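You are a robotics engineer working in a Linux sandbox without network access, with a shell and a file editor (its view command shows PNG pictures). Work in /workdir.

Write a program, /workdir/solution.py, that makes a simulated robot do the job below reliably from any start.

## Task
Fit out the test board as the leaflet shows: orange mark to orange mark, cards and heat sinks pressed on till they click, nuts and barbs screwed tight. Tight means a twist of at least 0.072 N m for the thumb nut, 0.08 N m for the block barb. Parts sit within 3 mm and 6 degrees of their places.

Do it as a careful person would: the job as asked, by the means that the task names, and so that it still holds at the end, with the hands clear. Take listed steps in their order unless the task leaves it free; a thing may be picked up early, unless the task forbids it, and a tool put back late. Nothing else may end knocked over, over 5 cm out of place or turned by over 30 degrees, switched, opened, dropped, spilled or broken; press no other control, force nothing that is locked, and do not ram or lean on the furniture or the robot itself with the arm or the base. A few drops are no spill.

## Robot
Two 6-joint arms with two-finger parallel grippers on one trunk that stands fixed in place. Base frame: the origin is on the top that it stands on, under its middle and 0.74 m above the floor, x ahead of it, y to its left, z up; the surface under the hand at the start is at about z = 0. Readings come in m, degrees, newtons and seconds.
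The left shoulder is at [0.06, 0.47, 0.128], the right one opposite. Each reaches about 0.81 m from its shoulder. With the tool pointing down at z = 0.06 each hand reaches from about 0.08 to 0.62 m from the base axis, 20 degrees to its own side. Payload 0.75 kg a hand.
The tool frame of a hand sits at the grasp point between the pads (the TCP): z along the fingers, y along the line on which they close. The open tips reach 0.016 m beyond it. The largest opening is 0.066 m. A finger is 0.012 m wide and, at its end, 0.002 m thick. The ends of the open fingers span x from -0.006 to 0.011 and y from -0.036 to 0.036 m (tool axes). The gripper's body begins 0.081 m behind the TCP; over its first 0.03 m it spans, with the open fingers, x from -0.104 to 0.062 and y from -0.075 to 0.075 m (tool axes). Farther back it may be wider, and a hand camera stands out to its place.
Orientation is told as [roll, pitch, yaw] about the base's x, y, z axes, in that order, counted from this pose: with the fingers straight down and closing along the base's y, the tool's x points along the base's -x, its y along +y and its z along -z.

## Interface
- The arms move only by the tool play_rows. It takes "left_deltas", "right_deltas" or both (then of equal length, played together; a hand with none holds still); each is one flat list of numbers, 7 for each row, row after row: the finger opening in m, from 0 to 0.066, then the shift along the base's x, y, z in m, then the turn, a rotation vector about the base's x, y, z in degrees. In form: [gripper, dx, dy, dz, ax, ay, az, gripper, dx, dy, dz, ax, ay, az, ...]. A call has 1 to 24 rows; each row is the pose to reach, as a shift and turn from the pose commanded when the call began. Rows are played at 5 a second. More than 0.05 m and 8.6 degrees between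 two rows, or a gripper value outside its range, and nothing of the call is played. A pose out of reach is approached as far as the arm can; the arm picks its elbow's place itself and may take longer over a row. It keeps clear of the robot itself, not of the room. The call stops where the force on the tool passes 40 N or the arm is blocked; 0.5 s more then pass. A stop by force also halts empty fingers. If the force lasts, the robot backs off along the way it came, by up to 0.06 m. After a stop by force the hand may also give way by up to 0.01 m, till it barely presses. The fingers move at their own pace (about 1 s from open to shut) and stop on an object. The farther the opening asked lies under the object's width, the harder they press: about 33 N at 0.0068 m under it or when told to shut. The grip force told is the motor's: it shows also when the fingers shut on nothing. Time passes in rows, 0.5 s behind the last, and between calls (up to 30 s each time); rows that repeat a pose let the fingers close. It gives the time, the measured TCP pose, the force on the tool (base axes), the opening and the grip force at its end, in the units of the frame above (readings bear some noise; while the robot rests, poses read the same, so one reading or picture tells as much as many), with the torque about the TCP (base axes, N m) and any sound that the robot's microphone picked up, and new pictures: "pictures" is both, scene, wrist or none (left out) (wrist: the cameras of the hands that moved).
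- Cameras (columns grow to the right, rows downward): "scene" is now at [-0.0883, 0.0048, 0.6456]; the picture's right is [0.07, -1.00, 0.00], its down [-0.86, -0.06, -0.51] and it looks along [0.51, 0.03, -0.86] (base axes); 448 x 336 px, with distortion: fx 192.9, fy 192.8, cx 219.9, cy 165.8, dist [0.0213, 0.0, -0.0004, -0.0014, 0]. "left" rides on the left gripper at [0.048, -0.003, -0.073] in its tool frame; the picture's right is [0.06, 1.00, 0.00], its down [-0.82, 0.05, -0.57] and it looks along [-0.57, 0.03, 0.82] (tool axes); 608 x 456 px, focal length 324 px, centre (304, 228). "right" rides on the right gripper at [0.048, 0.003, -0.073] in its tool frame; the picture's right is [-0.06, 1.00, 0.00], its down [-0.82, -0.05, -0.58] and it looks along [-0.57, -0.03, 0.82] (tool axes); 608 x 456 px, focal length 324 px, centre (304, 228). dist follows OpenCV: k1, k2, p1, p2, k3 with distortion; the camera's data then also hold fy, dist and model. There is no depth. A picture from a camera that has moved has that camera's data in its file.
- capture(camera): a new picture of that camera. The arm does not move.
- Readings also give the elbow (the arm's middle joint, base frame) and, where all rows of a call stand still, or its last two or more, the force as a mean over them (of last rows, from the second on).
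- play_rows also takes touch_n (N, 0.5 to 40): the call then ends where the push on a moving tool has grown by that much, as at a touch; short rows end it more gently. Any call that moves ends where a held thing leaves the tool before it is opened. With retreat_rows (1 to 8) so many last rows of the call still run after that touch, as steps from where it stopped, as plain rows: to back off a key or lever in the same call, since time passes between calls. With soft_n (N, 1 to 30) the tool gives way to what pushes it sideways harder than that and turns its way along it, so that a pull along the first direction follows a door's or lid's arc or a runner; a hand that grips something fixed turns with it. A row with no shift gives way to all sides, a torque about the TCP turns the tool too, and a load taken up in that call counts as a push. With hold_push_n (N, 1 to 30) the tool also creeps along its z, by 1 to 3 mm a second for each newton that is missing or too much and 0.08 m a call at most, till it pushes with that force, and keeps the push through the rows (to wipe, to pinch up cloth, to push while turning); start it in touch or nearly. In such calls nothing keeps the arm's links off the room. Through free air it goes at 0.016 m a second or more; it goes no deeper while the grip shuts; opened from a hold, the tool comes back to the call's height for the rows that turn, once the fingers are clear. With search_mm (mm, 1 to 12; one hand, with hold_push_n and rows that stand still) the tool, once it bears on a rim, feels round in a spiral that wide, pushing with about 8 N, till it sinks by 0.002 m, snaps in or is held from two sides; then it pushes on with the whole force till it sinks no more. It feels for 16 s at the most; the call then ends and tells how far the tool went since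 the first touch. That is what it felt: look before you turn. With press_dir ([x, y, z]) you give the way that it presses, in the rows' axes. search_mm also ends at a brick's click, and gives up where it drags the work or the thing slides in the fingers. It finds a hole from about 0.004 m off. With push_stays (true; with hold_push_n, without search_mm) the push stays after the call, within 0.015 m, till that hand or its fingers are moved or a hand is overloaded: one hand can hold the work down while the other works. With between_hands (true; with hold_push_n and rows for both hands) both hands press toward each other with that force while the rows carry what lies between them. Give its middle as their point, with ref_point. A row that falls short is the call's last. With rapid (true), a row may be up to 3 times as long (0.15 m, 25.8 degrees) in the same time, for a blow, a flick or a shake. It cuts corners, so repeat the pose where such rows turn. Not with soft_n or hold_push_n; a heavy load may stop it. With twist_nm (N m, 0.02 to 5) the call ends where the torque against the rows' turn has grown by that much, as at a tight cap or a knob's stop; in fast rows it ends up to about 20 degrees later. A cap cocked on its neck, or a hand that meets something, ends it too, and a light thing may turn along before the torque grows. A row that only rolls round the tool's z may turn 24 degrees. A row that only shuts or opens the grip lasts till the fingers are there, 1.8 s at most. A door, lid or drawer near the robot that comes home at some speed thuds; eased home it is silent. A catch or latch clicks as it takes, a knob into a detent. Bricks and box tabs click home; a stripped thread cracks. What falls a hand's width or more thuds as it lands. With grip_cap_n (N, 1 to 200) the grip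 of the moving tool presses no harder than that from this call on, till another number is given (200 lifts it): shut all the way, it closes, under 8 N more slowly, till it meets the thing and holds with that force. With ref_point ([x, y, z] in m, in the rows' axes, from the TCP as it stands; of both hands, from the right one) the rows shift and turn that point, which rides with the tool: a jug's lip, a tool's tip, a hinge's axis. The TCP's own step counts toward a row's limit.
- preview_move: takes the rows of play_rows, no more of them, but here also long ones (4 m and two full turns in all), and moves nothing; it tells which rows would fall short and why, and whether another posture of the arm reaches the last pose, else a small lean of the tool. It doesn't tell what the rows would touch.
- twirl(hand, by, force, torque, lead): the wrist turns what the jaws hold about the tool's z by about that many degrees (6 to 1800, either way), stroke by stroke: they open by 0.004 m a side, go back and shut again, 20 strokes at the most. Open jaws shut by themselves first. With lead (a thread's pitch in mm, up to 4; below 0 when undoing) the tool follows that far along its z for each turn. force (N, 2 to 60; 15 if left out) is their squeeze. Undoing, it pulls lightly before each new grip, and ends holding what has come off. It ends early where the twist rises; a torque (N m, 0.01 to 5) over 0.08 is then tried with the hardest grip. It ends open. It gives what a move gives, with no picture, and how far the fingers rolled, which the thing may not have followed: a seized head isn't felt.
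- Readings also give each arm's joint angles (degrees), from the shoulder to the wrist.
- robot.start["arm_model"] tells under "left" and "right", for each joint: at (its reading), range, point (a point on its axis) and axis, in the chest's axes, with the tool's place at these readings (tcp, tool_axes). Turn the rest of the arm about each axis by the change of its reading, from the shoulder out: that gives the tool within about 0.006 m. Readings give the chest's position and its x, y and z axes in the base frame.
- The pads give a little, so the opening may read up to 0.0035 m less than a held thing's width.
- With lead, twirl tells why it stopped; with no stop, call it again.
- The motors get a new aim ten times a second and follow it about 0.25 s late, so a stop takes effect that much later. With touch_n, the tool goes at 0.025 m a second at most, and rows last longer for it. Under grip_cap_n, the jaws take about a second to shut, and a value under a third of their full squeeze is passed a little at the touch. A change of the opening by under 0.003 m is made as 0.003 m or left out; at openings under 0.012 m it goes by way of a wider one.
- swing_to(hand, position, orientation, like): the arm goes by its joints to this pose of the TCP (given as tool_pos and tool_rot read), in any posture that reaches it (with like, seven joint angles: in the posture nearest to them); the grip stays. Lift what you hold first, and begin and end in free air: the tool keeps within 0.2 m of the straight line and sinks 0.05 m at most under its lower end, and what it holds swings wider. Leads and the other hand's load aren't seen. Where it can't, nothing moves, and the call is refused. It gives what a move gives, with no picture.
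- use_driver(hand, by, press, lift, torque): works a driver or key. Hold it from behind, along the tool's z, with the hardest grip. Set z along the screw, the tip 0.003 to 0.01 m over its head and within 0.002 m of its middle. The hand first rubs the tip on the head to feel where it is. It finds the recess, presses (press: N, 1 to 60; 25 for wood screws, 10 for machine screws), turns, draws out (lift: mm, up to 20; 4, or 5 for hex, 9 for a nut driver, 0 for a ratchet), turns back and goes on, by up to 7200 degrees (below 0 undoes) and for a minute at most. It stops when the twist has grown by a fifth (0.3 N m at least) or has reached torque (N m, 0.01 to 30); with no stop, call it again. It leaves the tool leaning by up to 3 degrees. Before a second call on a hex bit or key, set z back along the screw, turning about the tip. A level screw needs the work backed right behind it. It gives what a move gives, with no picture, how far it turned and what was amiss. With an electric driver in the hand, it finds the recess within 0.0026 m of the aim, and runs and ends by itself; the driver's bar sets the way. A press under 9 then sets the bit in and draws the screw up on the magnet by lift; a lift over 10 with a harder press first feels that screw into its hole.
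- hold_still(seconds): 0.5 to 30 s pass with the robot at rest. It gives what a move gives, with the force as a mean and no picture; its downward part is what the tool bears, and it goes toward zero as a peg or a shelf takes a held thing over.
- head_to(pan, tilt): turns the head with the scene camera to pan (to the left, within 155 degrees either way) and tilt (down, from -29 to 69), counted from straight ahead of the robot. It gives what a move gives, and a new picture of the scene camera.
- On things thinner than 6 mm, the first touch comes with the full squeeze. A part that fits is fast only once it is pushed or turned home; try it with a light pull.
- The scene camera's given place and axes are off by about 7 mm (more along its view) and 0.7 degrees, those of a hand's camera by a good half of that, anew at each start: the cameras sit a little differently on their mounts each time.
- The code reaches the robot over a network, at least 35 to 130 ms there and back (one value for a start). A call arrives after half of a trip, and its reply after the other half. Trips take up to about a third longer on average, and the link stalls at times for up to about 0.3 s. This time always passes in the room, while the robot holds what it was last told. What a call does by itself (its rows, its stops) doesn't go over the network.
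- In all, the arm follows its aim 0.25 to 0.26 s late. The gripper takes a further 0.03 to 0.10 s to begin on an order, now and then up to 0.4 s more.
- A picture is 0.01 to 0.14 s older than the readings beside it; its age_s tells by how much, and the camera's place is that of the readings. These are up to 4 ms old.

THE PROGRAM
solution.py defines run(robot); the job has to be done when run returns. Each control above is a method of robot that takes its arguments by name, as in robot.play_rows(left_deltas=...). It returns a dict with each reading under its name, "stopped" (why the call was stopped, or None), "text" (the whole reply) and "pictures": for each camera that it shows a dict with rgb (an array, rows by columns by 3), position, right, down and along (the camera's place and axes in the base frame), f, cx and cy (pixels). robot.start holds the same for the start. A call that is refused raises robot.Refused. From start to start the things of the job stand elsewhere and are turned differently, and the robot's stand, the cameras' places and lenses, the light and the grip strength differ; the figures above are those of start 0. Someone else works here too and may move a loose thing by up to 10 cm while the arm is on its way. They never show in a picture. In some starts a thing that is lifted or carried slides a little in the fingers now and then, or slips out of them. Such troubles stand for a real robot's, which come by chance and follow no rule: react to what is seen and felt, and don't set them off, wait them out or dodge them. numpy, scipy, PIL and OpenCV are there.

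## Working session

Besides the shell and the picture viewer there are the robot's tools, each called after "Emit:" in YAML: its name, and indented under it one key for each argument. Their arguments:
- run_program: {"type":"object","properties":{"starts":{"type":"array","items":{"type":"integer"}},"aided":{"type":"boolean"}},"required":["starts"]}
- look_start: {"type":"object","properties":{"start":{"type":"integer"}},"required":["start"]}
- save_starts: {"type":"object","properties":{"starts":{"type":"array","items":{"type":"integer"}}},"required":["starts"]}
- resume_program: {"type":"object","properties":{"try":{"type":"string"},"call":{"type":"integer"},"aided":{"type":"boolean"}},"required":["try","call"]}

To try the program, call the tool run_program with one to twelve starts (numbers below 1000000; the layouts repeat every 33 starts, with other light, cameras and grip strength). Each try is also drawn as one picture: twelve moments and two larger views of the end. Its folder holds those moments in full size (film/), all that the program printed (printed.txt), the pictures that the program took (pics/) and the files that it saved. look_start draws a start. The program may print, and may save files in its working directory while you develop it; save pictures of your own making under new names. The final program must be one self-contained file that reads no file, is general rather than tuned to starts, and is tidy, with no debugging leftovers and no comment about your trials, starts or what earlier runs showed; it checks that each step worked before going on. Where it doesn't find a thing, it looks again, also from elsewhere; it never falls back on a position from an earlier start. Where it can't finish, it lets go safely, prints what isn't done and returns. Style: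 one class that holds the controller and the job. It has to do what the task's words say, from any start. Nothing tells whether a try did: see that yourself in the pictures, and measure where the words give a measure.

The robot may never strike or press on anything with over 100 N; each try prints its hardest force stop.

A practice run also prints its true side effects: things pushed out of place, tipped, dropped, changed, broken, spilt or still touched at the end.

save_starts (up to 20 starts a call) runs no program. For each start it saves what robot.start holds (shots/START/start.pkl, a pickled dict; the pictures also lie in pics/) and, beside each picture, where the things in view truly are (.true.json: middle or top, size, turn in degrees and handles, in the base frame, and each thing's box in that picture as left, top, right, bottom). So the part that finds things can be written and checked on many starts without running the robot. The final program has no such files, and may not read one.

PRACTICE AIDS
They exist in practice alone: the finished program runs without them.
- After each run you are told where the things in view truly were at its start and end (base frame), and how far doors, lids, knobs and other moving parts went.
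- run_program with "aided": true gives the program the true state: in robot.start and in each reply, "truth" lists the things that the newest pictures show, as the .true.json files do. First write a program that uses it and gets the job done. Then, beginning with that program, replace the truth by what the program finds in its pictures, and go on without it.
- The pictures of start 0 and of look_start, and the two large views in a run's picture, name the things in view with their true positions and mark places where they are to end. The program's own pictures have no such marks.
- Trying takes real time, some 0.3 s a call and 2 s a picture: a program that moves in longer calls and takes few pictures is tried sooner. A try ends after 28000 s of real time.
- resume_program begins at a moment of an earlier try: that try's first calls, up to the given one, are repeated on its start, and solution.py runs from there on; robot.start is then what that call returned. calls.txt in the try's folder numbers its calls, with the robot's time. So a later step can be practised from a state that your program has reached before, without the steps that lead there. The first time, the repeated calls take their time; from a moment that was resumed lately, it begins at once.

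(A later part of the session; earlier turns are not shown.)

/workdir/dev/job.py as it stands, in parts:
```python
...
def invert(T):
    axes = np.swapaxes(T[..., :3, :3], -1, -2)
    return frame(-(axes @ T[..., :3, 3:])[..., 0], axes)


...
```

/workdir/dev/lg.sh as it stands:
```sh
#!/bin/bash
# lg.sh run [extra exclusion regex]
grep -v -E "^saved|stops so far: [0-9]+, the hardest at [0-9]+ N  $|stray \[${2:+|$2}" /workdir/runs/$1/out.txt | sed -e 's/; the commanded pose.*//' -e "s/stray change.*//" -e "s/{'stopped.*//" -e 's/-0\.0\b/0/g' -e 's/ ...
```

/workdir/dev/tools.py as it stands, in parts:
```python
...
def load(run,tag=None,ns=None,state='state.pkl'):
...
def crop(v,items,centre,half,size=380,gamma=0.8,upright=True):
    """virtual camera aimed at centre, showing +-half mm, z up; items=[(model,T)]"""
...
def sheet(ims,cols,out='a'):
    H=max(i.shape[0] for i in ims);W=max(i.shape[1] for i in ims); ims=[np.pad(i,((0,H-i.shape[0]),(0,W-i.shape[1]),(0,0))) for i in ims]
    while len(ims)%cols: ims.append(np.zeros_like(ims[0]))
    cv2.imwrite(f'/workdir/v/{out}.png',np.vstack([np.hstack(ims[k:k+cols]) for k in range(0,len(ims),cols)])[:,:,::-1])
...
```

```bash
cd /workdir; dev/lg.sh 024_start0 'arrived|settled|stand-off' | head -70 | cut -c1-330
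```

```text
quick from /workdir/runs/022_start0/w/at148.pk
===== long heat sink t 6.2
 8 examined 0.50 [0 0 0.1 | 0 0 0] 0.96 left 8 long heat sink at [-248.2 124.9 6.7] up [0.01 0. 1. ] true [-248. 125. 7.] yaw 35.0 tilt 0 1.02
 take long heat sink left 8 lean 30 w 22 fits True
 15 closed -1.20 32.50 
 17 grip [1.3 -0.1 0.1 | -0.7 -1.2 -0.5] 0.42 [1.2 -0.1 0.5 | -0.7 -1.3 -0.5] 
 20 grip [0 -0.1 -0.4 | 0.4 0.2 0.2] 0.48 [1.3 -0.2 0.2 | -0.3 -1.1 -0.3] 
 22 dipped [-0.7 -0.4 3.3 | 0.6 0.1 0.2] [-2.5 1.1 1.2] 
RESULT long heat sink direct 0 off 0.8 h -3.7 0 s
 25 grip [0 0 0 | 0.2 0 0.2] 0.49 [1.3 -0.2 0.2 | -0.1 -1.1 -0.1] 
 27 dipped [-0.2 -0.6 4.7 | 0.2 0 0.1] [-0.7 0.2 1.9] 
 28 play_rows the left tool went since the first touch: [-0.0007, 0.0004, -0.0015] 
 28 searched [-0.4 -1.1 1.2 | -2.5 -0.8 1.1] [ 5.9 -3.1 8.5] 
RESULT long heat sink search 0 off 0.7 h -5.4 18 s
 32 grip [0.3 0 -0.7 | -1.2 -3.4 0.4] 0.52 [1.6 -0.2 -0.6 | -1.3 -4.5 0.3] 
 36 dipped [0.1 0.1 6.6 | 0.8 -0.4 0.3] [-1.5 1.5 5.2] 
 37 spiral 0 [-0.2 -0.5 3.4 | 1.0 -0.4 -0.1] [ 2.3 -3. 0.8] 
RESULT long heat sink own 1 off 0.2 h -3.6 3 s
 40 grip [0.1 0 -0.1 | 0.2 0.7 0] 0.49 [1.7 -0.2 -0.6 | -1.1 -3.8 0.3] 
 43 dipped [0.5 -1.4 5.2 | -0.3 -0.2 0] [-2.5 2.3 3.8] 
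 44 play_rows the left tool went since the first touch: [0.0001, -0.0001, -0.0032]|stopped in row 2 (left hand): it sank and bears again, or is held from two sides
 45 searched [0.2 -1.7 2.1 | -0.6 0.1 -0.7] [0.2 1. 2.5] 
RESULT long heat sink search 0 off 1.5 h -4.9 13 s
 49 grip [0.1 0 -0.3 | 0.2 -1.5 -0.3] 0.52 [1.7 -0.2 -1.0 | -0.9 -5.3 -0.1] 
 53 dipped [3.1 -0.6 7.9 | 0 0.2 0.2] [-2.9 3.5 8.5] 
 54 spiral 0 [3.4 -1.4 7.8 | -0.2 0.2 0.4] [-0.4 -0.5 5.6] 
 55 spiral 1 [5.2 -1.7 7.6 | -0.3 0.2 0.7] [-2. 0.1 5.2] 
 56 spiral 2 [5.3 1.2 5.7 | 0 0.8 0.8] [ 2.4 -1.6 2. ] 
 57 spiral 3 [7.7 -0.4 4.1 | 0 -0.4 0.8] [ 0.7 -0.9 0.6] 
RESULT long heat sink own 4 off 3.2 h -2.9 12 s
 60 grip [0.4 0 -0.2 | 0.1 -6.0 -0.3] 0.51 [2.1 -0.2 -1.2 | -0.8 -11.3 -0.4] 
 64 dipped [4.1 9.0 5.3 | 3.4 1.3 2.6] [-2.5 2.6 6.7] 
 65 play_rows the left tool went since the first touch: [-0.0008, 0.0026, -0.0018] 
 65 searched [3.9 11.6 3.5 | 2.6 0.8 3.7] [ 6.5 -3.6 9.7] 
RESULT long heat sink search 0 off 9.9 h -3.2 18 s
 69 grip [1.0 0 -1.3 | -0.5 -3.7 0.5] 0.52 [3.1 -0.2 -2.5 | -1.2 -15.0 0.1] 
 73 dipped [2.1 7.5 6.3 | 1.8 1.5 1.4] [-2. 2.7 9.3] 
 74 spiral 0 [2.9 7.0 5.5 | 1.7 1.9 1.6] [-0.6 0.6 7.4] 
 75 spiral 1 [2.5 4.5 4.8 | 1.5 1.9 1.7] [0.1 0.3 9. ] 
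 76 spiral 2 [2.3 8.9 6.0 | 2.0 1.3 0.9] [ 2.5 -1.1 -0.8] 
 77 spiral 3 [3.8 3.6 4.2 | 1.3 1.8 2.4] [-1.1 -0.1 8.9] 
RESULT long heat sink own 4 off 7.8 h -2.8 12 s
 80 grip [0.3 0 -0.2 | 0.2 -4.6 -0.3] 0.51 [3.4 -0.2 -2.8 | -1.1 -19.6 -0.3] 
 84 dipped [5.4 5.2 18.6 | 0.8 2.3 1.9] [-7.9 7.3 29.4] 
 85 play_rows the left tool went since the first touch: [-0.0161, 0.0074, 0.0062] 
 85 searched [-11.2 12.7 26.8 | -6.3 7.7 -1.2] [-1.4 -4.1 8.9] 
RESULT long heat sink search 0 off 7.5 h 20.2 14 s
 89 grip [0 0 0.1 | 0.2 -0.1 0.3] 0.47 [3.4 -0.2 -2.7 | -0.9 -19.7 -0.1] 
 101 aimed False 12 [2.1 -0.2 12.6 | -1.0 4.1 4.3] 
 102 dipped [2.5 -0.1 12.0 | -0.8 4.2 4.5] [-10.1 9.9 31.3] 
 105 grip [-0.1 0 0 | -0.1 0.1 0] 0.51 [3.3 -0.2 -2.6 | -0.9 -19.6 -0.1] 
 117 aimed False 12 [-0.4 -2.1 9.6 | 0.4 2.5 3.4] 
 118 dipped [-0.5 -2.1 9.8 | 0.2 2.8 3.3] [-13. 8.3 27. ] 
 121 grip [0.1 0 0 | 0 -0.1 0.1] 0.48 [3.4 -0.2 -2.7 | -0.9 -19.7 0] 
 133 aimed False 12 [-1.6 -2.7 12.4 | -0.7 3.3 2.8] 
 134 dipped [-1.5 -2.8 11.9 | -0.6 3.5 2.8] [-17.1 6.9 35.2] 
 137 grip [0 0 0 | 0 0.1 0] 0.48 [3.3 -0.2 -2.7 | -1.0 -19.6 0] 
 149 aimed False 12 [-4.1 -3.2 9.7 | 0.4 2.8 1.9] 
 150 dipped [-2.9 -3.5 10.4 | 0.1 3.1 2.2] [-13.4 -3. 25.6] 
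 153 grip [0 0 0 | 0.2 0.8 0.1] 0.49 [3.4 -0.2 -2.7 | -0.7 -18.9 0] 
 165 aimed False 12 [-1.3 -3.1 9.9 | -0.4 2.2 3.1] 
 166 dipped [-0.9 -3.4 10.1 | -0.6 2.3 3.3] [-20.1 1.8 29.1] 
 169 grip [0 0 0 | -0.1 -0.1 0] 0.48 [3.4 -0.2 -2.7 | -0.8 -18.9 0] 
 181 aimed False 12 [-2.0 -2.9 9.8 | -0.2 1.5 2.8] 
 182 dipped [-1.1 -2.9 10.0 | -0.5 1.7 3.1] [-21.4 0.8 27.3] 
 185 grip [0 0 0 | 0.1 0.8 -0.1] 0.50 [3.4 -0.2 -2.7 | -0.8 -18.2 -0.2] 
 193 play_rows stopped in row 3 (left hand): the arm was blocked (hand on something outside)
Trying again: play_rows was refused (row 1 steps farther than a row can; nothing moved).
Trying again: there is no place for the long heat sink.
Trying again: there is no place for the long heat sink.
```

```bash
cd /workdir; dev/lg.sh 024_start4 'RESULT|spiral|dipped|searched| grip ' | head -60 | cut -c1-250
```

```text
quick from /workdir/runs/022_start4/w/at153.pk
===== narrow heat sink t 6.4
 8 examined 0.53 [0 0 0 | 0 0 0] 6.10 left 41 narrow heat sink at [-58.1 483. 7.1] up [ 1. -0. 0.] true [-58. 483. 7.] yaw 52.0 tilt 90 1.05
 take narrow heat sink left 41 lean 38 w 48 fits False
 11 stand-off [-0.2 0 -0.5 | -0.5 -0.8 0] 0.49 
 13 arrived [0.1 -0.2 -0.1 | -0.2 -0.1 0.2] 
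 13 settled [0.1 -0.2 -0.1 | -0.2 -0.1 0.2] 
 15 closed -1.20 32.70 
 20 play_rows left hand out of reach, approached as far as the arm can: row 2 (row 2: the arm would meet the robot's body; short by 0.011 m and 0 degrees) 
 22 play_rows left hand out of reach, approached as far as the arm can: row 1 (row 1: the arm would meet the robot's body; short by 0.005 m and 0 degrees) 
 23 put [-0.3 -0.7 33.2 | -0.2 -0.1 0.3] 
 32 examined 0.59 [0 0 -0.1 | 0 0 0] inf left 0 narrow heat sink at [-57.9 375.3 7.3] up [1. 0.01 0.01] true [-58. 375. 7.] yaw 137.0 tilt 90 1.13
 36 examined 0.53 [0 0 0 | 0 0 0] inf left 0 memory stick at [ -7.5 283.5 22.6] up [0.01 0.03 1. ] true [ -8. 283. 22.] yaw -90.0 tilt 0 1.15
Trying again: no grasp gets the narrow heat sink fitted.
 42 examined 0.53 [0 0 -0.7 | 0 0 0] inf left 0 narrow heat sink at [-57.9 375.2 7.1] up [-1. 0. 0.] true [-58. 375. 7.] yaw 137.0 tilt 90 1.05
 46 examined 0.55 [0 0 0.2 | 0 0 0] inf left 0 memory stick at [ -7.8 283.2 22.1] up [-0. 0.01 1. ] true [ -8. 283. 22.] yaw -90.0 tilt 0 1.15
Trying again: no grasp gets the narrow heat sink fitted.
 52 examined 0.47 [0 0 0 | 0 0 0] inf left 0 narrow heat sink at [-57.6 375.5 6.9] up [ 1. -0. -0.01] true [-58. 375. 7.] yaw 137.0 tilt 90 1.00
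 56 examined 0.56 [0 0 0 | 0 0 0] inf left 0 memory stick at [ -7.7 283.3 22.2] up [-0. 0.01 1. ] true [ -8. 283. 22.] yaw -90.0 tilt 0 1.14
Trying again: no grasp gets the narrow heat sink fitted.
 62 examined 0.48 [0 0 0.1 | 0 0 0] 11.33 left 26 narrow heat sink at [-57.6 375.2 7. ] up [-1. 0. -0.01] true [-58. 375. 7.] yaw 137.0 tilt 90 1.01
 take narrow heat sink left 26 lean 31 w 48 fits False
 65 stand-off [-0.1 0.5 -0.6 | -0.7 1.1 0] 0.51 
 66 play_rows left hand out of reach, approached as far as the arm can: row 2 (row 2: the arm would meet the robot's body; short by 0.008 m and 0 degrees) 
 68 play_rows left hand out of reach, approached as far as the arm can: row 1 (row 1: the arm would meet the robot's body; short by 0.007 m and 1.0 degrees) 
 69 arrived [8.0 9.3 -17.7 | 0.1 -0.1 0.1] 
Trying again: the fingers do not get around the narrow heat sink.
 76 examined 0.59 [0 0 -0.3 | 0 0 0] 12.01 left 26 narrow heat sink at [-57.9 375.4 7. ] up [-1. -0. -0.] true [-58. 375. 7.] yaw 137.0 tilt 90 1.11
 take narrow heat sink left 26 lean 30 w 48 fits False
 79 stand-off [0.1 0 -0.2 | -0.6 0.6 0] 0.52 
 80 play_rows left hand out of reach, approached as far as the arm can: row 2 (row 2: the arm would meet the robot's body; short by 0.007 m and 0 degrees) 
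 82 play_rows left hand out of reach, approached as far as the arm can: row 1 (row 1: the arm would meet the robot's body; short by 0.005 m and 0 degrees) 
 83 arrived [6.9 8.1 -16.7 | 0.1 -0.1 0.2] 
Trying again: the fingers do not get around the narrow heat sink.
 91 examined 0.69 [0 0 -0.3 | 0 0 0] inf left 0 narrow heat sink at [-57.6 375.4 7. ] up [ 1. 0. -0.01] true [-58. 375. 7.] yaw 137.0 tilt 90 1.26
 95 examined 0.59 [0 0 0 | 0 0 0] inf left 0 memory stick at [ -7.5 284.7 22.1] up [0. 0.09 1. ] true [ -8. 283. 22.] yaw -90.0 tilt 0 1.06
Trying again: no grasp gets the narrow heat sink fitted.
 101 examined 0.53 [0 0 0.2 | 0 0 0] inf left 0 narrow heat sink at [-57.8 375.5 7. ] up [ 1. 0. -0.01] true [-58. 375. 7.] yaw 137.0 tilt 90 1.07
 105 examined 0.55 [0 0 0 | 0 0 0] inf left 0 memory stick at [ -8.3 285.4 22. ] up [-0.03 0.12 0.99] true [ -8. 283. 22.] yaw -90.0 tilt 0 1.11
Trying again: no grasp gets the narrow heat sink fitted.
 111 examined 0.51 [0 0 0 | 0 0 0] inf left 0 narrow heat sink at [-58. 375.4 7. ] up [ 1. -0. -0.01] true [-58. 375. 7.] yaw 137.0 tilt 90 1.02
 115 examined 0.53 [0 0 0.6 | 0 0 0] inf left 0 memory stick at [ -7.5 282.9 21.9] up [-0. -0.01 1. ] true [ -8. 283. 22.] yaw -90.0 tilt 0 1.17
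Trying again: no grasp gets the narrow heat sink fitted.
 121 examined 0.60 [0 0 -0.2 | 0 0 0] inf left 0 narrow heat sink at [-57.9 375.2 7.1] up [ 1. -0. -0.] true [-58. 375. 7.] yaw 137.0 tilt 90 1.14
 125 examined 0.59 [0 0 0 | 0 0 0] inf left 0 memory stick at [ -7.5 284. 22.5] up [0.01 0.04 1. ] true [ -8. 283. 22.] yaw -90.0 tilt 0 1.20
Trying again: no grasp gets the narrow heat sink fitted.
 131 examined 0.54 [0 0 -0.3 | 0 0 0] 7.01 left 34 narrow heat sink at [-57.6 375.3 7.3] up [-1. 0.01 0. ] true [-58. 375. 7.] yaw 137.0 tilt 90 1.10
 take narrow heat sink left 34 lean 38 w 48 fits False
 134 stand-off [-0.3 -0.1 -0.6 | 1.0 -0.9 0] 0.32 
 136 arrived [-5.5 -3.0 -6.9 | 0.6 0.9 -0.7] 
Trying again: the fingers do not get around the narrow heat sink.
 144 examined 0.50 [0 0 0.2 | 0 0 0] 12.50 left 27 narrow heat sink at [-59.7 371.1 7. ] up [-1. -0. -0.01] true [-60. 371. 7.] yaw 138.0 tilt 90 1.05
 take narrow heat sink left 27 lean 30 w 48 fits False
 147 stand-off [0.5 0.4 -0.1 | -1.3 1.0 0.1] 0.67 
 148 play_rows left hand out of reach, approached as far as the arm can: row 2 (row 2: the arm would meet the robot's body; short by 0.004 m and 0 degrees) 
 150 play_rows left hand out of reach, approached as far as the arm can: row 1 (row 1: the arm would meet the robot's body; short by 0.004 m and 0 degrees) 
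 151 arrived [6.2 6.2 -13.2 | 0.2 0.1 0.2] 
Trying again: the fingers do not get around the narrow heat sink.
 159 examined 0.61 [0 0 0.5 | 0 0 0] inf left 0 narrow heat sink at [-59.8 371.3 6.9] up [ 1. 0. -0.02] true [-60. 371. 7.] yaw 138.0 tilt 90 1.14
 163 examined 0.56 [0 0 -0.1 | 0 0 0] inf left 0 memory stick at [ -7.4 283.1 22.3] up [0.01 0.01 1. ] true [ -8. 283. 22.] yaw -90.0 tilt 0 1.18
```

```bash
cd /workdir; dev/lg.sh 024_start4 'RESULT|spiral|dipped|searched| grip ' | grep -A12 "===== long" | cut -c1-200; dev/lg.sh 024_start12 'settled|arrived' | head -100 | cut -c1-200 | awk 'NR<16 || NR>38'; dev/lg.sh 024_start1 'RESULT|spiral|dipped|searched| grip |arrived|settled' | grep -A40 "===== thumb" | cut -c1-200
```

```text
===== long heat sink t None
 515 examined 0.40 [0 0 -1.4 | 0 0 0] inf left 0 long heat sink at [ 45.1 443.2 7.3] up [-0. -0.02 1. ] true [ 45. 444. 7.] yaw 133.0 tilt 0 0.89
Trying again: no grasp gets the long heat sink fitted.
 521 examined 0.42 [0 0 -1.9 | 0 0 0] inf left 0 long heat sink at [ 44.8 444.2 7.2] up [-0.02 -0.01 1. ] true [ 45. 444. 7.] yaw 133.0 tilt 0 0.87
Trying again: no grasp gets the long heat sink fitted.
 527 examined 0.51 [0 0 0.1 | 0 0 0] inf left 0 long heat sink at [ 45.3 443.9 6.7] up [-0.01 -0. 1. ] true [ 45. 444. 7.] yaw 133.0 tilt 0 0.95
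Trying again: no grasp gets the long heat sink fitted.
 533 examined 0.44 [0 0 0 | 0 0 0] inf left 0 long heat sink at [ 45.1 443.9 4.4] up [0. 0.02 1. ] true [ 45. 444. 7.] yaw 133.0 tilt 0 0.92
Trying again: no grasp gets the long heat sink fitted.
 539 examined 0.54 [0 0 -1.1 | 0 0 0] inf left 0 long heat sink at [ 33.1 433.3 11.2] up [-1. 0. 0.02] true [ 45. 444. 7.] yaw 133.0 tilt 0 1.02
Trying again: no grasp gets the long heat sink fitted.
 545 examined 0.39 [0 0 -0.2 | 0 0 0] inf left 0 long heat sink at [ 46.8 445.5 6.9] up [0.02 0.01 1. ] true [ 45. 444. 7.] yaw 133.0 tilt 0 0.86
Trying again: no grasp gets the long heat sink fitted.
quick from /workdir/runs/022_start12/w/at103.pk
===== memory stick t 6.2
 8 examined 0.54 [0 0 -0.2 | 0 0 0] 0.02 left 0 memory stick at [ -7.6 251.2 22.5] up [0.01 0.01 1. ] true [ -8. 283. 22.] yaw -90.0 tilt 0 1.17
 take memory stick left 0 lean 1 w 6.8 fits True
 11 stand-off [-0.1 -0.3 0.4 | 0 -0.3 -0.1] 0.53 
 15 closed -1.00 32.70 
 16 play_rows stopped in row 8 (left hand): the held thing left the tool
Trying again: stopped in row 8 (left hand): the held thing left the tool
 24 examined 0.54 [0 0 0 | 0 0 0] 0.21 left 0 memory stick at [ -6.6 253.8 21.5] up [ 0.01 -0.07 1. ] true [ -8. 283. 22.] yaw -90.0 tilt 0 1.15
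 take memory stick left 0 lean 4 w 6.8 fits True
 27 stand-off [0.1 -0.1 0.6 | 0 -0.8 -0.2] 0.54 
 31 closed -0.90 33.20 
 33 grip [-0.1 0.2 -0.4 | 0.1 -0.3 0] 0.44 [-0.5 0.2 -1.1 | 0.1 -0.5 0] 
 36 grip [0.7 -0.2 -0.9 | -0.4 0.6 -0.2] 0.41 [0.2 0.1 -2.0 | -0.3 0.1 -0.2] 
 40 dipped [0.1 -0.7 9.4 | 1.0 0.8 -0.1] [-1.9 1.1 3.1] 
 85 grip [0 0 0 | 0 0 0] 0.44 [0.8 0 -3.0 | -0.4 0.8 -0.1] 
 97 aimed False 12 [0.2 -0.2 16.9 | 0.1 0 0] 
 98 dipped [-0.9 0.4 10.8 | 0.7 0.5 -0.1] [-0.7 0.1 3.4] 
 99 lowered [-0.6 -0.1 6.8 | 0.5 0.3 0] [-1.6 2. 10.4] 
 102 grip [0 0 0 | 0 -0.1 0] 0.44 [0.7 0 -3.0 | -0.4 0.7 -0.1] 
 114 aimed False 12 [0.4 -0.4 16.5 | -0.2 0.1 0.2] 
 115 dipped [-0.5 -0.7 10.9 | 0.1 0.5 0.1] [-0.2 -1.2 2.9] 
 116 lowered [-0.3 -0.6 6.7 | -0.4 0.3 0.1] [-1.2 1.3 11. ] 
 119 grip [0 0 0 | 0 0 0] 0.43 [0.7 0 -3.1 | -0.4 0.7 -0.1] 
 120 aimed True 1 [0 0 16.1 | 0.2 0.3 0.1] 
 121 dipped [-0.2 0.6 11.1 | 0.6 0.7 0.1] [-0.6 0.3 1.4] 
 124 grip [0 0 0.1 | 0.1 -0.1 0] 0.43 [0.7 0 -3.0 | -0.3 0.6 -0.1] 
 126 aimed True 2 [0.6 -0.7 15.9 | -0.3 0.3 0.1] 
 127 dipped [1.8 -0.3 13.1 | -0.1 0.3 0.2] [-0.7 1.4 5. ] 
 130 grip [-0.4 0 0.3 | -0.1 -1.9 0] 0.45 [0.3 0 -2.7 | -0.4 -1.3 -0.1] 
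 142 aimed False 12 [-0.2 -2.6 17.3 | -0.7 -0.7 0.2] 
 143 dipped [2.6 -0.2 11.5 | -0.1 -0.4 0.5] [-1.5 3.4 4.8] 
 146 grip [-0.1 -0.1 0.4 | 0.3 -0.3 0] 0.43 [0.2 -0.1 -2.3 | -0.1 -1.7 -0.1] 
 147 aimed True 1 [-0.2 -0.3 16.8 | -0.2 0.2 0.1] 
 148 dipped [0.4 0.4 13.6 | 0.1 0.4 0.4] [-2.1 3.5 7. ] 
 151 grip [-0.4 0 0.3 | 0.1 -0.8 0] 0.41 [-0.3 -0.1 -2.0 | 0.1 -2.5 -0.1] 
 157 aimed True 6 [0 -1.9 16.7 | -0.1 -0.2 0] 
 158 dipped [-0.3 -2.4 13.1 | 0.2 0.1 0] [-3.9 4.5 8.3] 
 161 grip [-0.3 0 0.4 | 0.1 -1.3 0.2] 0.41 [-0.6 -0.2 -1.6 | 0.2 -3.8 0] 
 173 aimed False 12 [-0.5 -0.3 16.5 | -0.1 -0.8 0.1] 
 174 dipped [-1.0 0 11.6 | 0.3 -0.4 0] [0. 0.6 3.4] 
Trying again: the memory stick does not go in.
Trying again: there is no place for the memory stick.
 183 grip [0.1 0 -0.1 | 0 0.5 0] 0.39 [-0.5 -0.2 -1.8 | 0.2 -3.3 0] 
 186 dipped [0.2 -0.2 10.4 | 0.5 0.9 -0.2] [-2.3 2.1 5. ] 
RESULT memory stick direct 0 off 0.3 h -2.6 0 s
 189 grip [0 0.1 0.1 | -0.1 0.2 0.2] 0.42 [-0.5 -0.1 -1.7 | 0.1 -3.1 0.2] 
 193 dipped [0.3 0 10.5 | 0.8 0.9 -0.4] [-0.5 1.1 3.9] 
RESULT memory stick direct 0 off 0.3 h -2.5 0 s
 196 grip [0 0.1 0.2 | -0.4 0.1 0] 0.40 [-0.5 0 -1.5 | -0.3 -2.9 0.2] 
 200 dipped [0.6 0.3 12.9 | 0.9 0.4 0.1] [-4.4 6.1 9.4] 
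 201 spiral 0 [1.1 0.1 10.1 | 0.9 0.6 0.1] [0.4 2.5 3. ] 
RESULT memory stick own 1 off 0.6 h -2.9 3 s
 204 grip [-0.1 -0.1 0.2 | 0.2 0 0.2] 0.39 [-0.6 -0.1 -1.3 | -0.1 -2.9 0.4] 
 208 dipped [-1.4 -0.1 10.0 | 0.3 0.9 -0.2] [-1.3 -0.2 5.2] 
RESULT memory stick direct 0 off 1.4 h -3.0 0 s
 211 grip [0 -0.1 0 | 0.1 0 -0.2] 0.37 [-0.6 -0.1 -1.3 | 0 -3.0 0.2] 
 213 dipped [0.4 -2.4 12.1 | 0 0.2 -0.1] [-3.1 6.2 7. ] 
 214 spiral 0 [0.4 -2.6 12.1 | -0.1 0.5 -0.1] [-2.3 2.5 6.5] 
 215 spiral 1 [0.5 -2.6 12.0 | 0.3 0.1 0] [-1.7 1.6 9.3] 
 216 spiral 2 [0.7 -2.7 11.9 | 0.1 0.6 0.1] [-2.8 3.8 6. ] 
 217 spiral 3 [1.1 -3.7 12.0 | 0.1 0.1 -0.4] [-4. 1.8 9.4] 
RESULT memory stick own 0 off 2.4 h -1.0 12 s
 220 grip [-0.1 0.1 0.9 | 0.1 -1.2 0.1] 0.41 [-0.7 0 -0.4 | 0.2 -4.1 0.3] 
 223 dipped [-1.9 0 9.5 | 0.6 0 -0.3] [-1.9 2.3 2.3] 
RESULT memory stick direct 0 off 1.9 h -3.5 0 s
 226 grip [-0.1 0 0.3 | 0.2 -0.3 0.2] 0.40 [-0.8 -0.1 -0.1 | 0.4 -4.4 0.5] 
 229 dipped [-2.0 0 10.7 | 0.7 0.9 -0.2] [-3.8 5.6 3.9] 
 230 spiral 0 [-2.0 0 9.4 | 0.7 1.2 -0.4] [-0.7 1.4 3.9] 
RESULT memory stick own 1 off 2.0 h -3.6 3 s
 233 grip [0.1 -0.1 0.3 | 0.5 -0.4 0.1] 0.42 [-0.7 -0.1 0.2 | 0.9 -4.8 0.5] 
 236 dipped [-0.9 0.4 11.0 | 0.3 0.3 -0.1] [-0.8 0.5 4. ] 
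 237 play_rows the left tool went since the first touch: [-0.0004, 0.0004, -0.0006] 
 237 searched [-0.1 -0.5 6.9 | -0.2 -0.1 -0.3] [ 0.4 -1.1 7.7] 
RESULT memory stick search 0 off 1.0 h -6.0 19 s
 241 grip [-0.5 -0.1 -0.2 | 0.3 0.2 -0.1] 0.40 [-1.2 -0.2 0 | 1.2 -4.6 0.4] 
 250 aimed True 9 [0.3 -0.5 16.9 | -0.1 0.3 0] 
===== thumb nut t None
 183 examined 0.47 [0 0 -0.5 | 0 0 0] inf left 0 thumb nut at [178.1 -93.5 8.9] up [-1. -0. -0.01] true [178. -93. 8.] yaw 85.0 tilt 90 0.58 0.89 0.27
Trying again: no grasp gets the thumb nut fitted.
 189 examined 0.46 [0 0 -0.4 | 0 0 0] inf left 0 thumb nut at [178.1 -93.5 8.9] up [-1. -0. -0.01] true [178. -93. 8.] yaw 85.0 tilt 90 0.65 0.85 0.34
Trying again: no grasp gets the thumb nut fitted.
 195 examined 0.50 [0 0 -0.4 | 0 0 0] inf left 0 thumb nut at [178.2 -93.4 8.9] up [-1. -0. -0.01] true [178. -93. 8.] yaw 85.0 tilt 90 0.62 0.92 0.35
Trying again: no grasp gets the thumb nut fitted.
 201 examined 0.53 [0 0 -0.6 | 0 0 0] inf left 0 thumb nut at [178.1 -93.5 8.9] up [-1. 0. -0.01] true [178. -93. 8.] yaw 85.0 tilt 90 0.74 0.93 0.30
Trying again: no grasp gets the thumb nut fitted.
 207 examined 0.60 [0 0 -0.4 | 0 0 0] 0.13 right 4 thumb nut at [ -90.9 -126.7 12.9] up [-0. -0. 1.] true [ -91. -127. 13.] yaw -111.0 tilt 0 0.50 1.04 0.39
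 take thumb nut right 4 lean 0 w 17.6 fits True
 210 stand-off [0.2 0 -0.1 | -2.1 -0.7 0.3] 0.57 
 215 closed -2.00 33.20 
 252 play_rows the right tool went since the first touch: [0.0004, 0.0003, -0.0013] 
 272 play_rows the right tool went since the first touch: [-0.0001, 0.0001, -0.0015] 
 300 aimed False 12 [0.9 0 10.4 | 0 0.9 8.1] 
 304 stroke True 294.01 3.53 [-0. 0. 0.] [-0.8 -0.5 -1.1] 16.10 
 306 regrip [1.5 2.0 -2.8 | 5.6 -2.0 -0.2] 
 314 stroke True 298.41 2.95 [-0.1 0.1 0. ] [2. 2.9 5.3] 17.30 
 316 regrip [0.7 0.1 0.2 | 0.3 -0.5 0] 
 319 stroke True 299.66 2.37 [ 0.1 -0.1 0. ] [-1. -1.7 0.6] 16.30 
 321 regrip [0.5 -0.2 1.3 | 0.2 -0.5 0] 
 324 stroke True 299.87 1.78 [ 0.2 -0.1 0. ] [-2.3 -4.1 -0.8] 17.30 
 326 regrip [-0.2 -0.2 4.1 | 0.1 -0.6 0] 
 330 stroke True 299.87 1.20 [-0.1 0.1 0. ] [1.8 1.8 0.2] 16.30 
 332 regrip [-0.2 -0.8 -0.3 | -0.1 -0.3 0] 
 335 stroke True 299.80 0.62 [-0.2 0. 0. ] [1.1 1.3 0.2] 16.80 
 337 regrip [0.7 0.1 4.0 | -0.1 -0.3 0] 
 341 stroke True 299.20 0.03 [ 0.1 -0.1 0. ] [-2.9 -4.5 -0.7] 16.30 
 343 regrip [1.2 -2.4 2.0 | -0.9 0.3 0] 
 347 play_rows stopped in row 9 (right hand): the torque grew by the amount asked
 348 stroke False 160.80 -0.28 [ 0.1 -0. 0. ] [-1.3 -2.4 0.7] 16.30 
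 350 regrip [0.8 0 -1.4 | -0.2 0.7 0] 
 354 play_rows stopped in row 3 (right hand): the torque grew by the amount asked
 355 tighten True 5.89 [ 0. 0.1 -0. ] [ 1.3 2. -0.3] 16.80 
 364 verified [-0.2 0.1 0.3 | 1.7 1.4 0] 0.57 proud 0.33 thumb nut at [ 43.8 -39.9 55. ] up [ 0.04 -0. 1. ] true [ 44. -40. 55.] yaw 20.0 tilt 0 
LEFT [('processor', 1), ('long heat sink', 1), ('square heat sink', 1), ('narrow heat sink', 1), ('mounting spring', 3), ('thumb nut', 3), ('block barb', 2), ('memory stick', 4), ('graphics card', 1)]
```

```bash
cd /workdir; cat src/22_room.py; sed -n 1,110p src/15_solids.py | grep -n -A12 "^def touching\|^def outline_points"
```

```text
STUDS, MEMORY_ROWS = grid((44, -44), (40, -40)), (78, -78, 102, -102)
POSTS = [(92, 85), (92, 5), (92, -27), (92, -69), (-68, 29), (-68, -29)]
RACK_ROWS = (187, 219, 251, 283)


def slot(half):
    """A card slot along x, with a tower at each end."""
    return [box(2 * half, 8.4, (14, 21.7)), box((-half, 9 - half), 8.4, (14, 29.7)),
            box((half - 9, half), 8.4, (14, 29.7))]


def trough(outer, inner, floor, top):
    """A block with a groove; outer and inner are each a range in x and one in y."""
    (x0, x1), (y0, y1), (a0, a1), (b0, b1) = *outer, *inner
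    return [box(*outer, (0, floor), seen=False), box((x0, a0), (y0, y1), (0, top)), box((a1, x1), (y0, y1), (0, top)),
            box((x0, x1), (y0, b0), (0, top)), box((x0, x1), (b1, y1), (0, top))]


BOARD = build([
    box((-92, 156), 268, (0, 5)), box((-82, 146), 244, (5, BOARD_TOP)), box(51.4, 44, (14, 17.8)),
    box((82, 102), (12, 78), (14, 16.5)), box((77, 107), (-63, -33), (14, 16.5)), box((-74, -62), 44, (14, 16.5)),
    box((82, 122), (107, 118), (14, 27)), box((82, 136), (-119, -106), (14, 29)),
    *[drum(4, (14, 23.5), at) for at in POSTS], *[drum(8, (14, 26.8), at) for at in STUDS],
    *[drum(4, (14, 53.7), at) for at in STUDS], *placed(frame((134, 10, 0)) @ about(Z, np.pi / 2), slot(48.8)),
    *[piece for y in MEMORY_ROWS for piece in placed(frame(y * Y), slot(73))]], 3)
PCB = build(BOARD.pieces[1:], 200)
STORES = build([
    *[piece for y in RACK_ROWS for piece in trough(((-88, 72), (y - 16, y + 16)), ((-76, 60), (y - 4, y + 4)), 4, 18)],
    *trough(((105, 149), (172, 348)), ((116, 134), (184, 336)), 4, 28),
    box((-85, 59), (-348, -172), (0, 4)), box((-73, -49), (-221, -195), (0, 14)),
    *[drum(3.4, (0, 10), at) for at in grid((-13, 27), (-197, -239, -281, -323))],
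    *[piece for y in (-272, -318) for piece in ring(22, 14.2, (0, 10), (-58, y))]], 3)
RACK = build([box((-88, 72), (171, 299), (0, 18)), box((105, 149), (172, 348), (0, 28))], 200)
ROOM = build([box((-460, 440), (630, 640), (0, 3000)), box((432, 440), (-760, 640), (0, 3000)),
              box((-88, 160), (-760, -450), (0, 22)), box((-75, 145), (-760, -470), (0, 105)),
              box((215, 440), (-760, -580), (0, 280))], 200)
MAST = build([drum(96, (0, 50)), drum(80, (0, 110)), drum(60, (0, 900))], 200)
ARM_FOOT = build([drum(212, (-128, -116)), drum(136, (-128, -40)), box((-195, 0), 115, (-128, -55))], 200)
LEAFLET = build([solid(np.vstack([grid((-96, 96), (-210, 210), [0]), grid([52.5], (-210, 210), [265])]), seen=False),
                 mark([(-96.3, -210, 0), (-96.3, 210, 0), (52.2, 210, 265), (52.2, -210, 265)], (-0.87, 0, 0.49), 'grey')], 6)
# The leaflet may stand anywhere in here until it has been seen.
LEAFLET_ROOM = build([solid(np.vstack([grid((205, 440), (-275, 310), [0]), grid((355, 440), (-275, 310), [275])]))], 200)
TABLE = np.array([(-360, -440), (415, 595)])
MAP_CORNER, MAP_SHAPE = np.array([-460, -760]), (900, 1400)
MARGINS = (0.8, 3, 7, 14, 24)

# ------------------------------------------------------------------------------------ the hands

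TIP, PAD_MIDDLE = 16.0, 3.2


def finger(side):
    """One finger with its inner face at y = 0. The marks are the lines of its outline that the camera sees."""
    body = np.array([(-1.7, 0, TIP), (8.2, 0, TIP), (-1.7, 1.8, TIP), (8.2, 1.8, TIP), (15.3, 13, -15), (-10, 13, -15),
                     (-22, 0, -57), (26, 0, -57), (-22, 26, -57), (26, 26, -57), *grid((-22, 26), (0, 26), [-74])])
    lines = np.array([(body[3], body[4]), (body[1], body[0]), (body[0], (-13.3, 2.8, -30))])
    flip, toward = np.array([1, side, 1]), unit((48, 0, -73))
    return build([solid(body * flip, seen=False)], 2), build(
        [box(1, 1, (-300, -299), seen=False), *[mark(line * flip, toward) for line in lines]], 2)


def outline_points(model, spacing):
    """Points all over a model, about that far apart."""
    dense = build([solid(piece.corners) for piece in model.pieces if piece.normal is None], spacing / 2)
    points = np.vstack([dense.edges[:, :3], dense.skin[:, :3]])
    return np.vstack([model.corners, points[np.unique(np.floor(points / spacing), axis=0, return_index=True)[1]]])


FINGERS, FINGER_LINES = ({side: finger(side)[k] for side in (-1, 1)} for k in (0, 1))
PALM = build([box(44, 152, (-99, -73)), box((-104, 25), 50, (-137, -96)), box((20, 66), 44, (-112, -66)),
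              box(64, 64, (-225, -130))], 200)
UPPER = build([box(44, 56, (110, 270)), box((-25, 85), 96, (255, 325))], 200)
FORE = build([box(50, 96, (-25, 90)), box(56, 64, (90, 325))], 200)
FINGER_POINTS = np.vstack([points[(points[:, 2] <= high) & (points[:, 2] > low)] for points, high, low in (
    (outline_points(FINGERS[1], 3.5), TIP, 6), (outline_points(FINGERS[1], 8), 6, -25),
    (outline_points(FINGERS[1], 16), -25, -80))])
PALM_POINTS, UPPER_POINTS, FORE_POINTS = outline_points(PALM, 26), outline_points(UPPER, 70), outline_points(FORE, 70)
HAND_MARKS = np.array([(0, 0, TIP), (0, 75, -75), (0, -75, -75)])


def hand_points(opening):
    """Points on the hand, and for each the least margin (a place in MARGINS) that it keeps."""
    one = FINGER_POINTS + opening / 2 * Y
    points = np.vstack([one, one * (1, -1, 1), PALM_POINTS])
    return points, (points[:, 2] < 6).astype(int) + (points[:, 2] < -40)


def hand_bodies(tool, opening):
    return [(FINGERS[side], tool @ frame(side * opening / 2 * Y)) for side in (-1, 1)] + [(PALM, tool)]


def touching(points, margin, bodies):
    """Which points come nearer to one of the bodies (a model and its frame) than the margin."""
    hit, margin = np.zeros(points.shape[:-1], bool), np.broadcast_to(margin, points.shape[:-1])
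    for model, T in bodies:
        corners = carry(T, model.corners)
        near = ((points > corners.min(0) - MARGINS[-1]) & (points < corners.max(0) + MARGINS[-1])).all(-1)
        if near.any():
            hit[near] |= distance_to(model, carry(invert(T), points[near])) < margin[near]
    return hit


def heap(heights, model, T):
    """Raises a height map (1 mm cells, heights in 0.1 mm) to the top of a model."""
    normals = model.planes[:, :3] @ T[:3, :3].T
    planes = np.float32(np.c_[normals, model.planes[:, 3] - normals @ T[:3, 3] - 0.2])
    solids = [piece for piece in model.pieces if piece.normal is None]
    for piece, own in zip(solids, np.split(planes, model.firsts[1:])):
        corners = carry(T, piece.corners)[:, :2] - MAP_CORNER
        low, high = np.clip([corners.min(0), corners.max(0) + 2], 0, MAP_SHAPE).astype(int)
        x, y = (np.arange(low[k], high[k], dtype=np.float32) + MAP_CORNER[k] for k in (0, 1))
        top, bottom = np.full((2, len(x), len(y)), [[[3000]], [[-1000]]], np.float32)
        for a, b, c, d in own:
            level = -(a * x[:, None] + b * y + d) / (c if abs(c) > 1e-5 else 1e-5)
            top, bottom = (np.minimum(top, level), bottom) if c > -1e-5 else (top, np.maximum(bottom, level))
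        window = heights[low[0]:high[0], low[1]:high[1]]
        window[:] = np.maximum(window, np.where(top >= bottom, 10 * top - 2, 0))


def cell_of(points):
    i = np.clip(points[..., 0] + np.float32(0.5 - MAP_CORNER[0]), 0, MAP_SHAPE[0] - 1).astype(np.int32)
    j = np.clip(points[..., 1] + np.float32(0.5 - MAP_CORNER[1]), 0, MAP_SHAPE[1] - 1).astype(np.int32)
    return i * MAP_SHAPE[1] + j


def height_at(heights, points):
    return heights.take(cell_of(points)) / 10


def with_margins(heights):
    """The height map grown by each of the margins."""
    sizes = [2 * round(0.85 * margin) + 1 for margin in MARGINS]
    return np.stack([cv2.dilate(heights, np.ones((size, size), np.uint8)) + np.int16(10 * margin)
                     for size, margin in zip(sizes, MARGINS)])
```

```bash
cd /workdir/dev; cat > g1.py <<'E'
from tools import *
run=sys.argv[1]; ns=list(map(int,sys.argv[2:])); V,st=load(run,ns=ns); ims=[]
for v in V:
    name,g,grip=v.load; k=KIND[name]; w=Record(**{**vars(v),'pose':v.mount}); nom=invert(k.grasps[g])
    h=max(k.radius*1.5,22)
    ims+= [crop(w,[],grip[:3,3],h,330),crop(w,[(k.model,nom,(0,255,0)),(k.model,grip)],grip[:3,3],h,330)]
sheet(ims,4)
E
python3 g1.py 022_start7 189 212 214 234 237 244
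```

```text
(no output)
```

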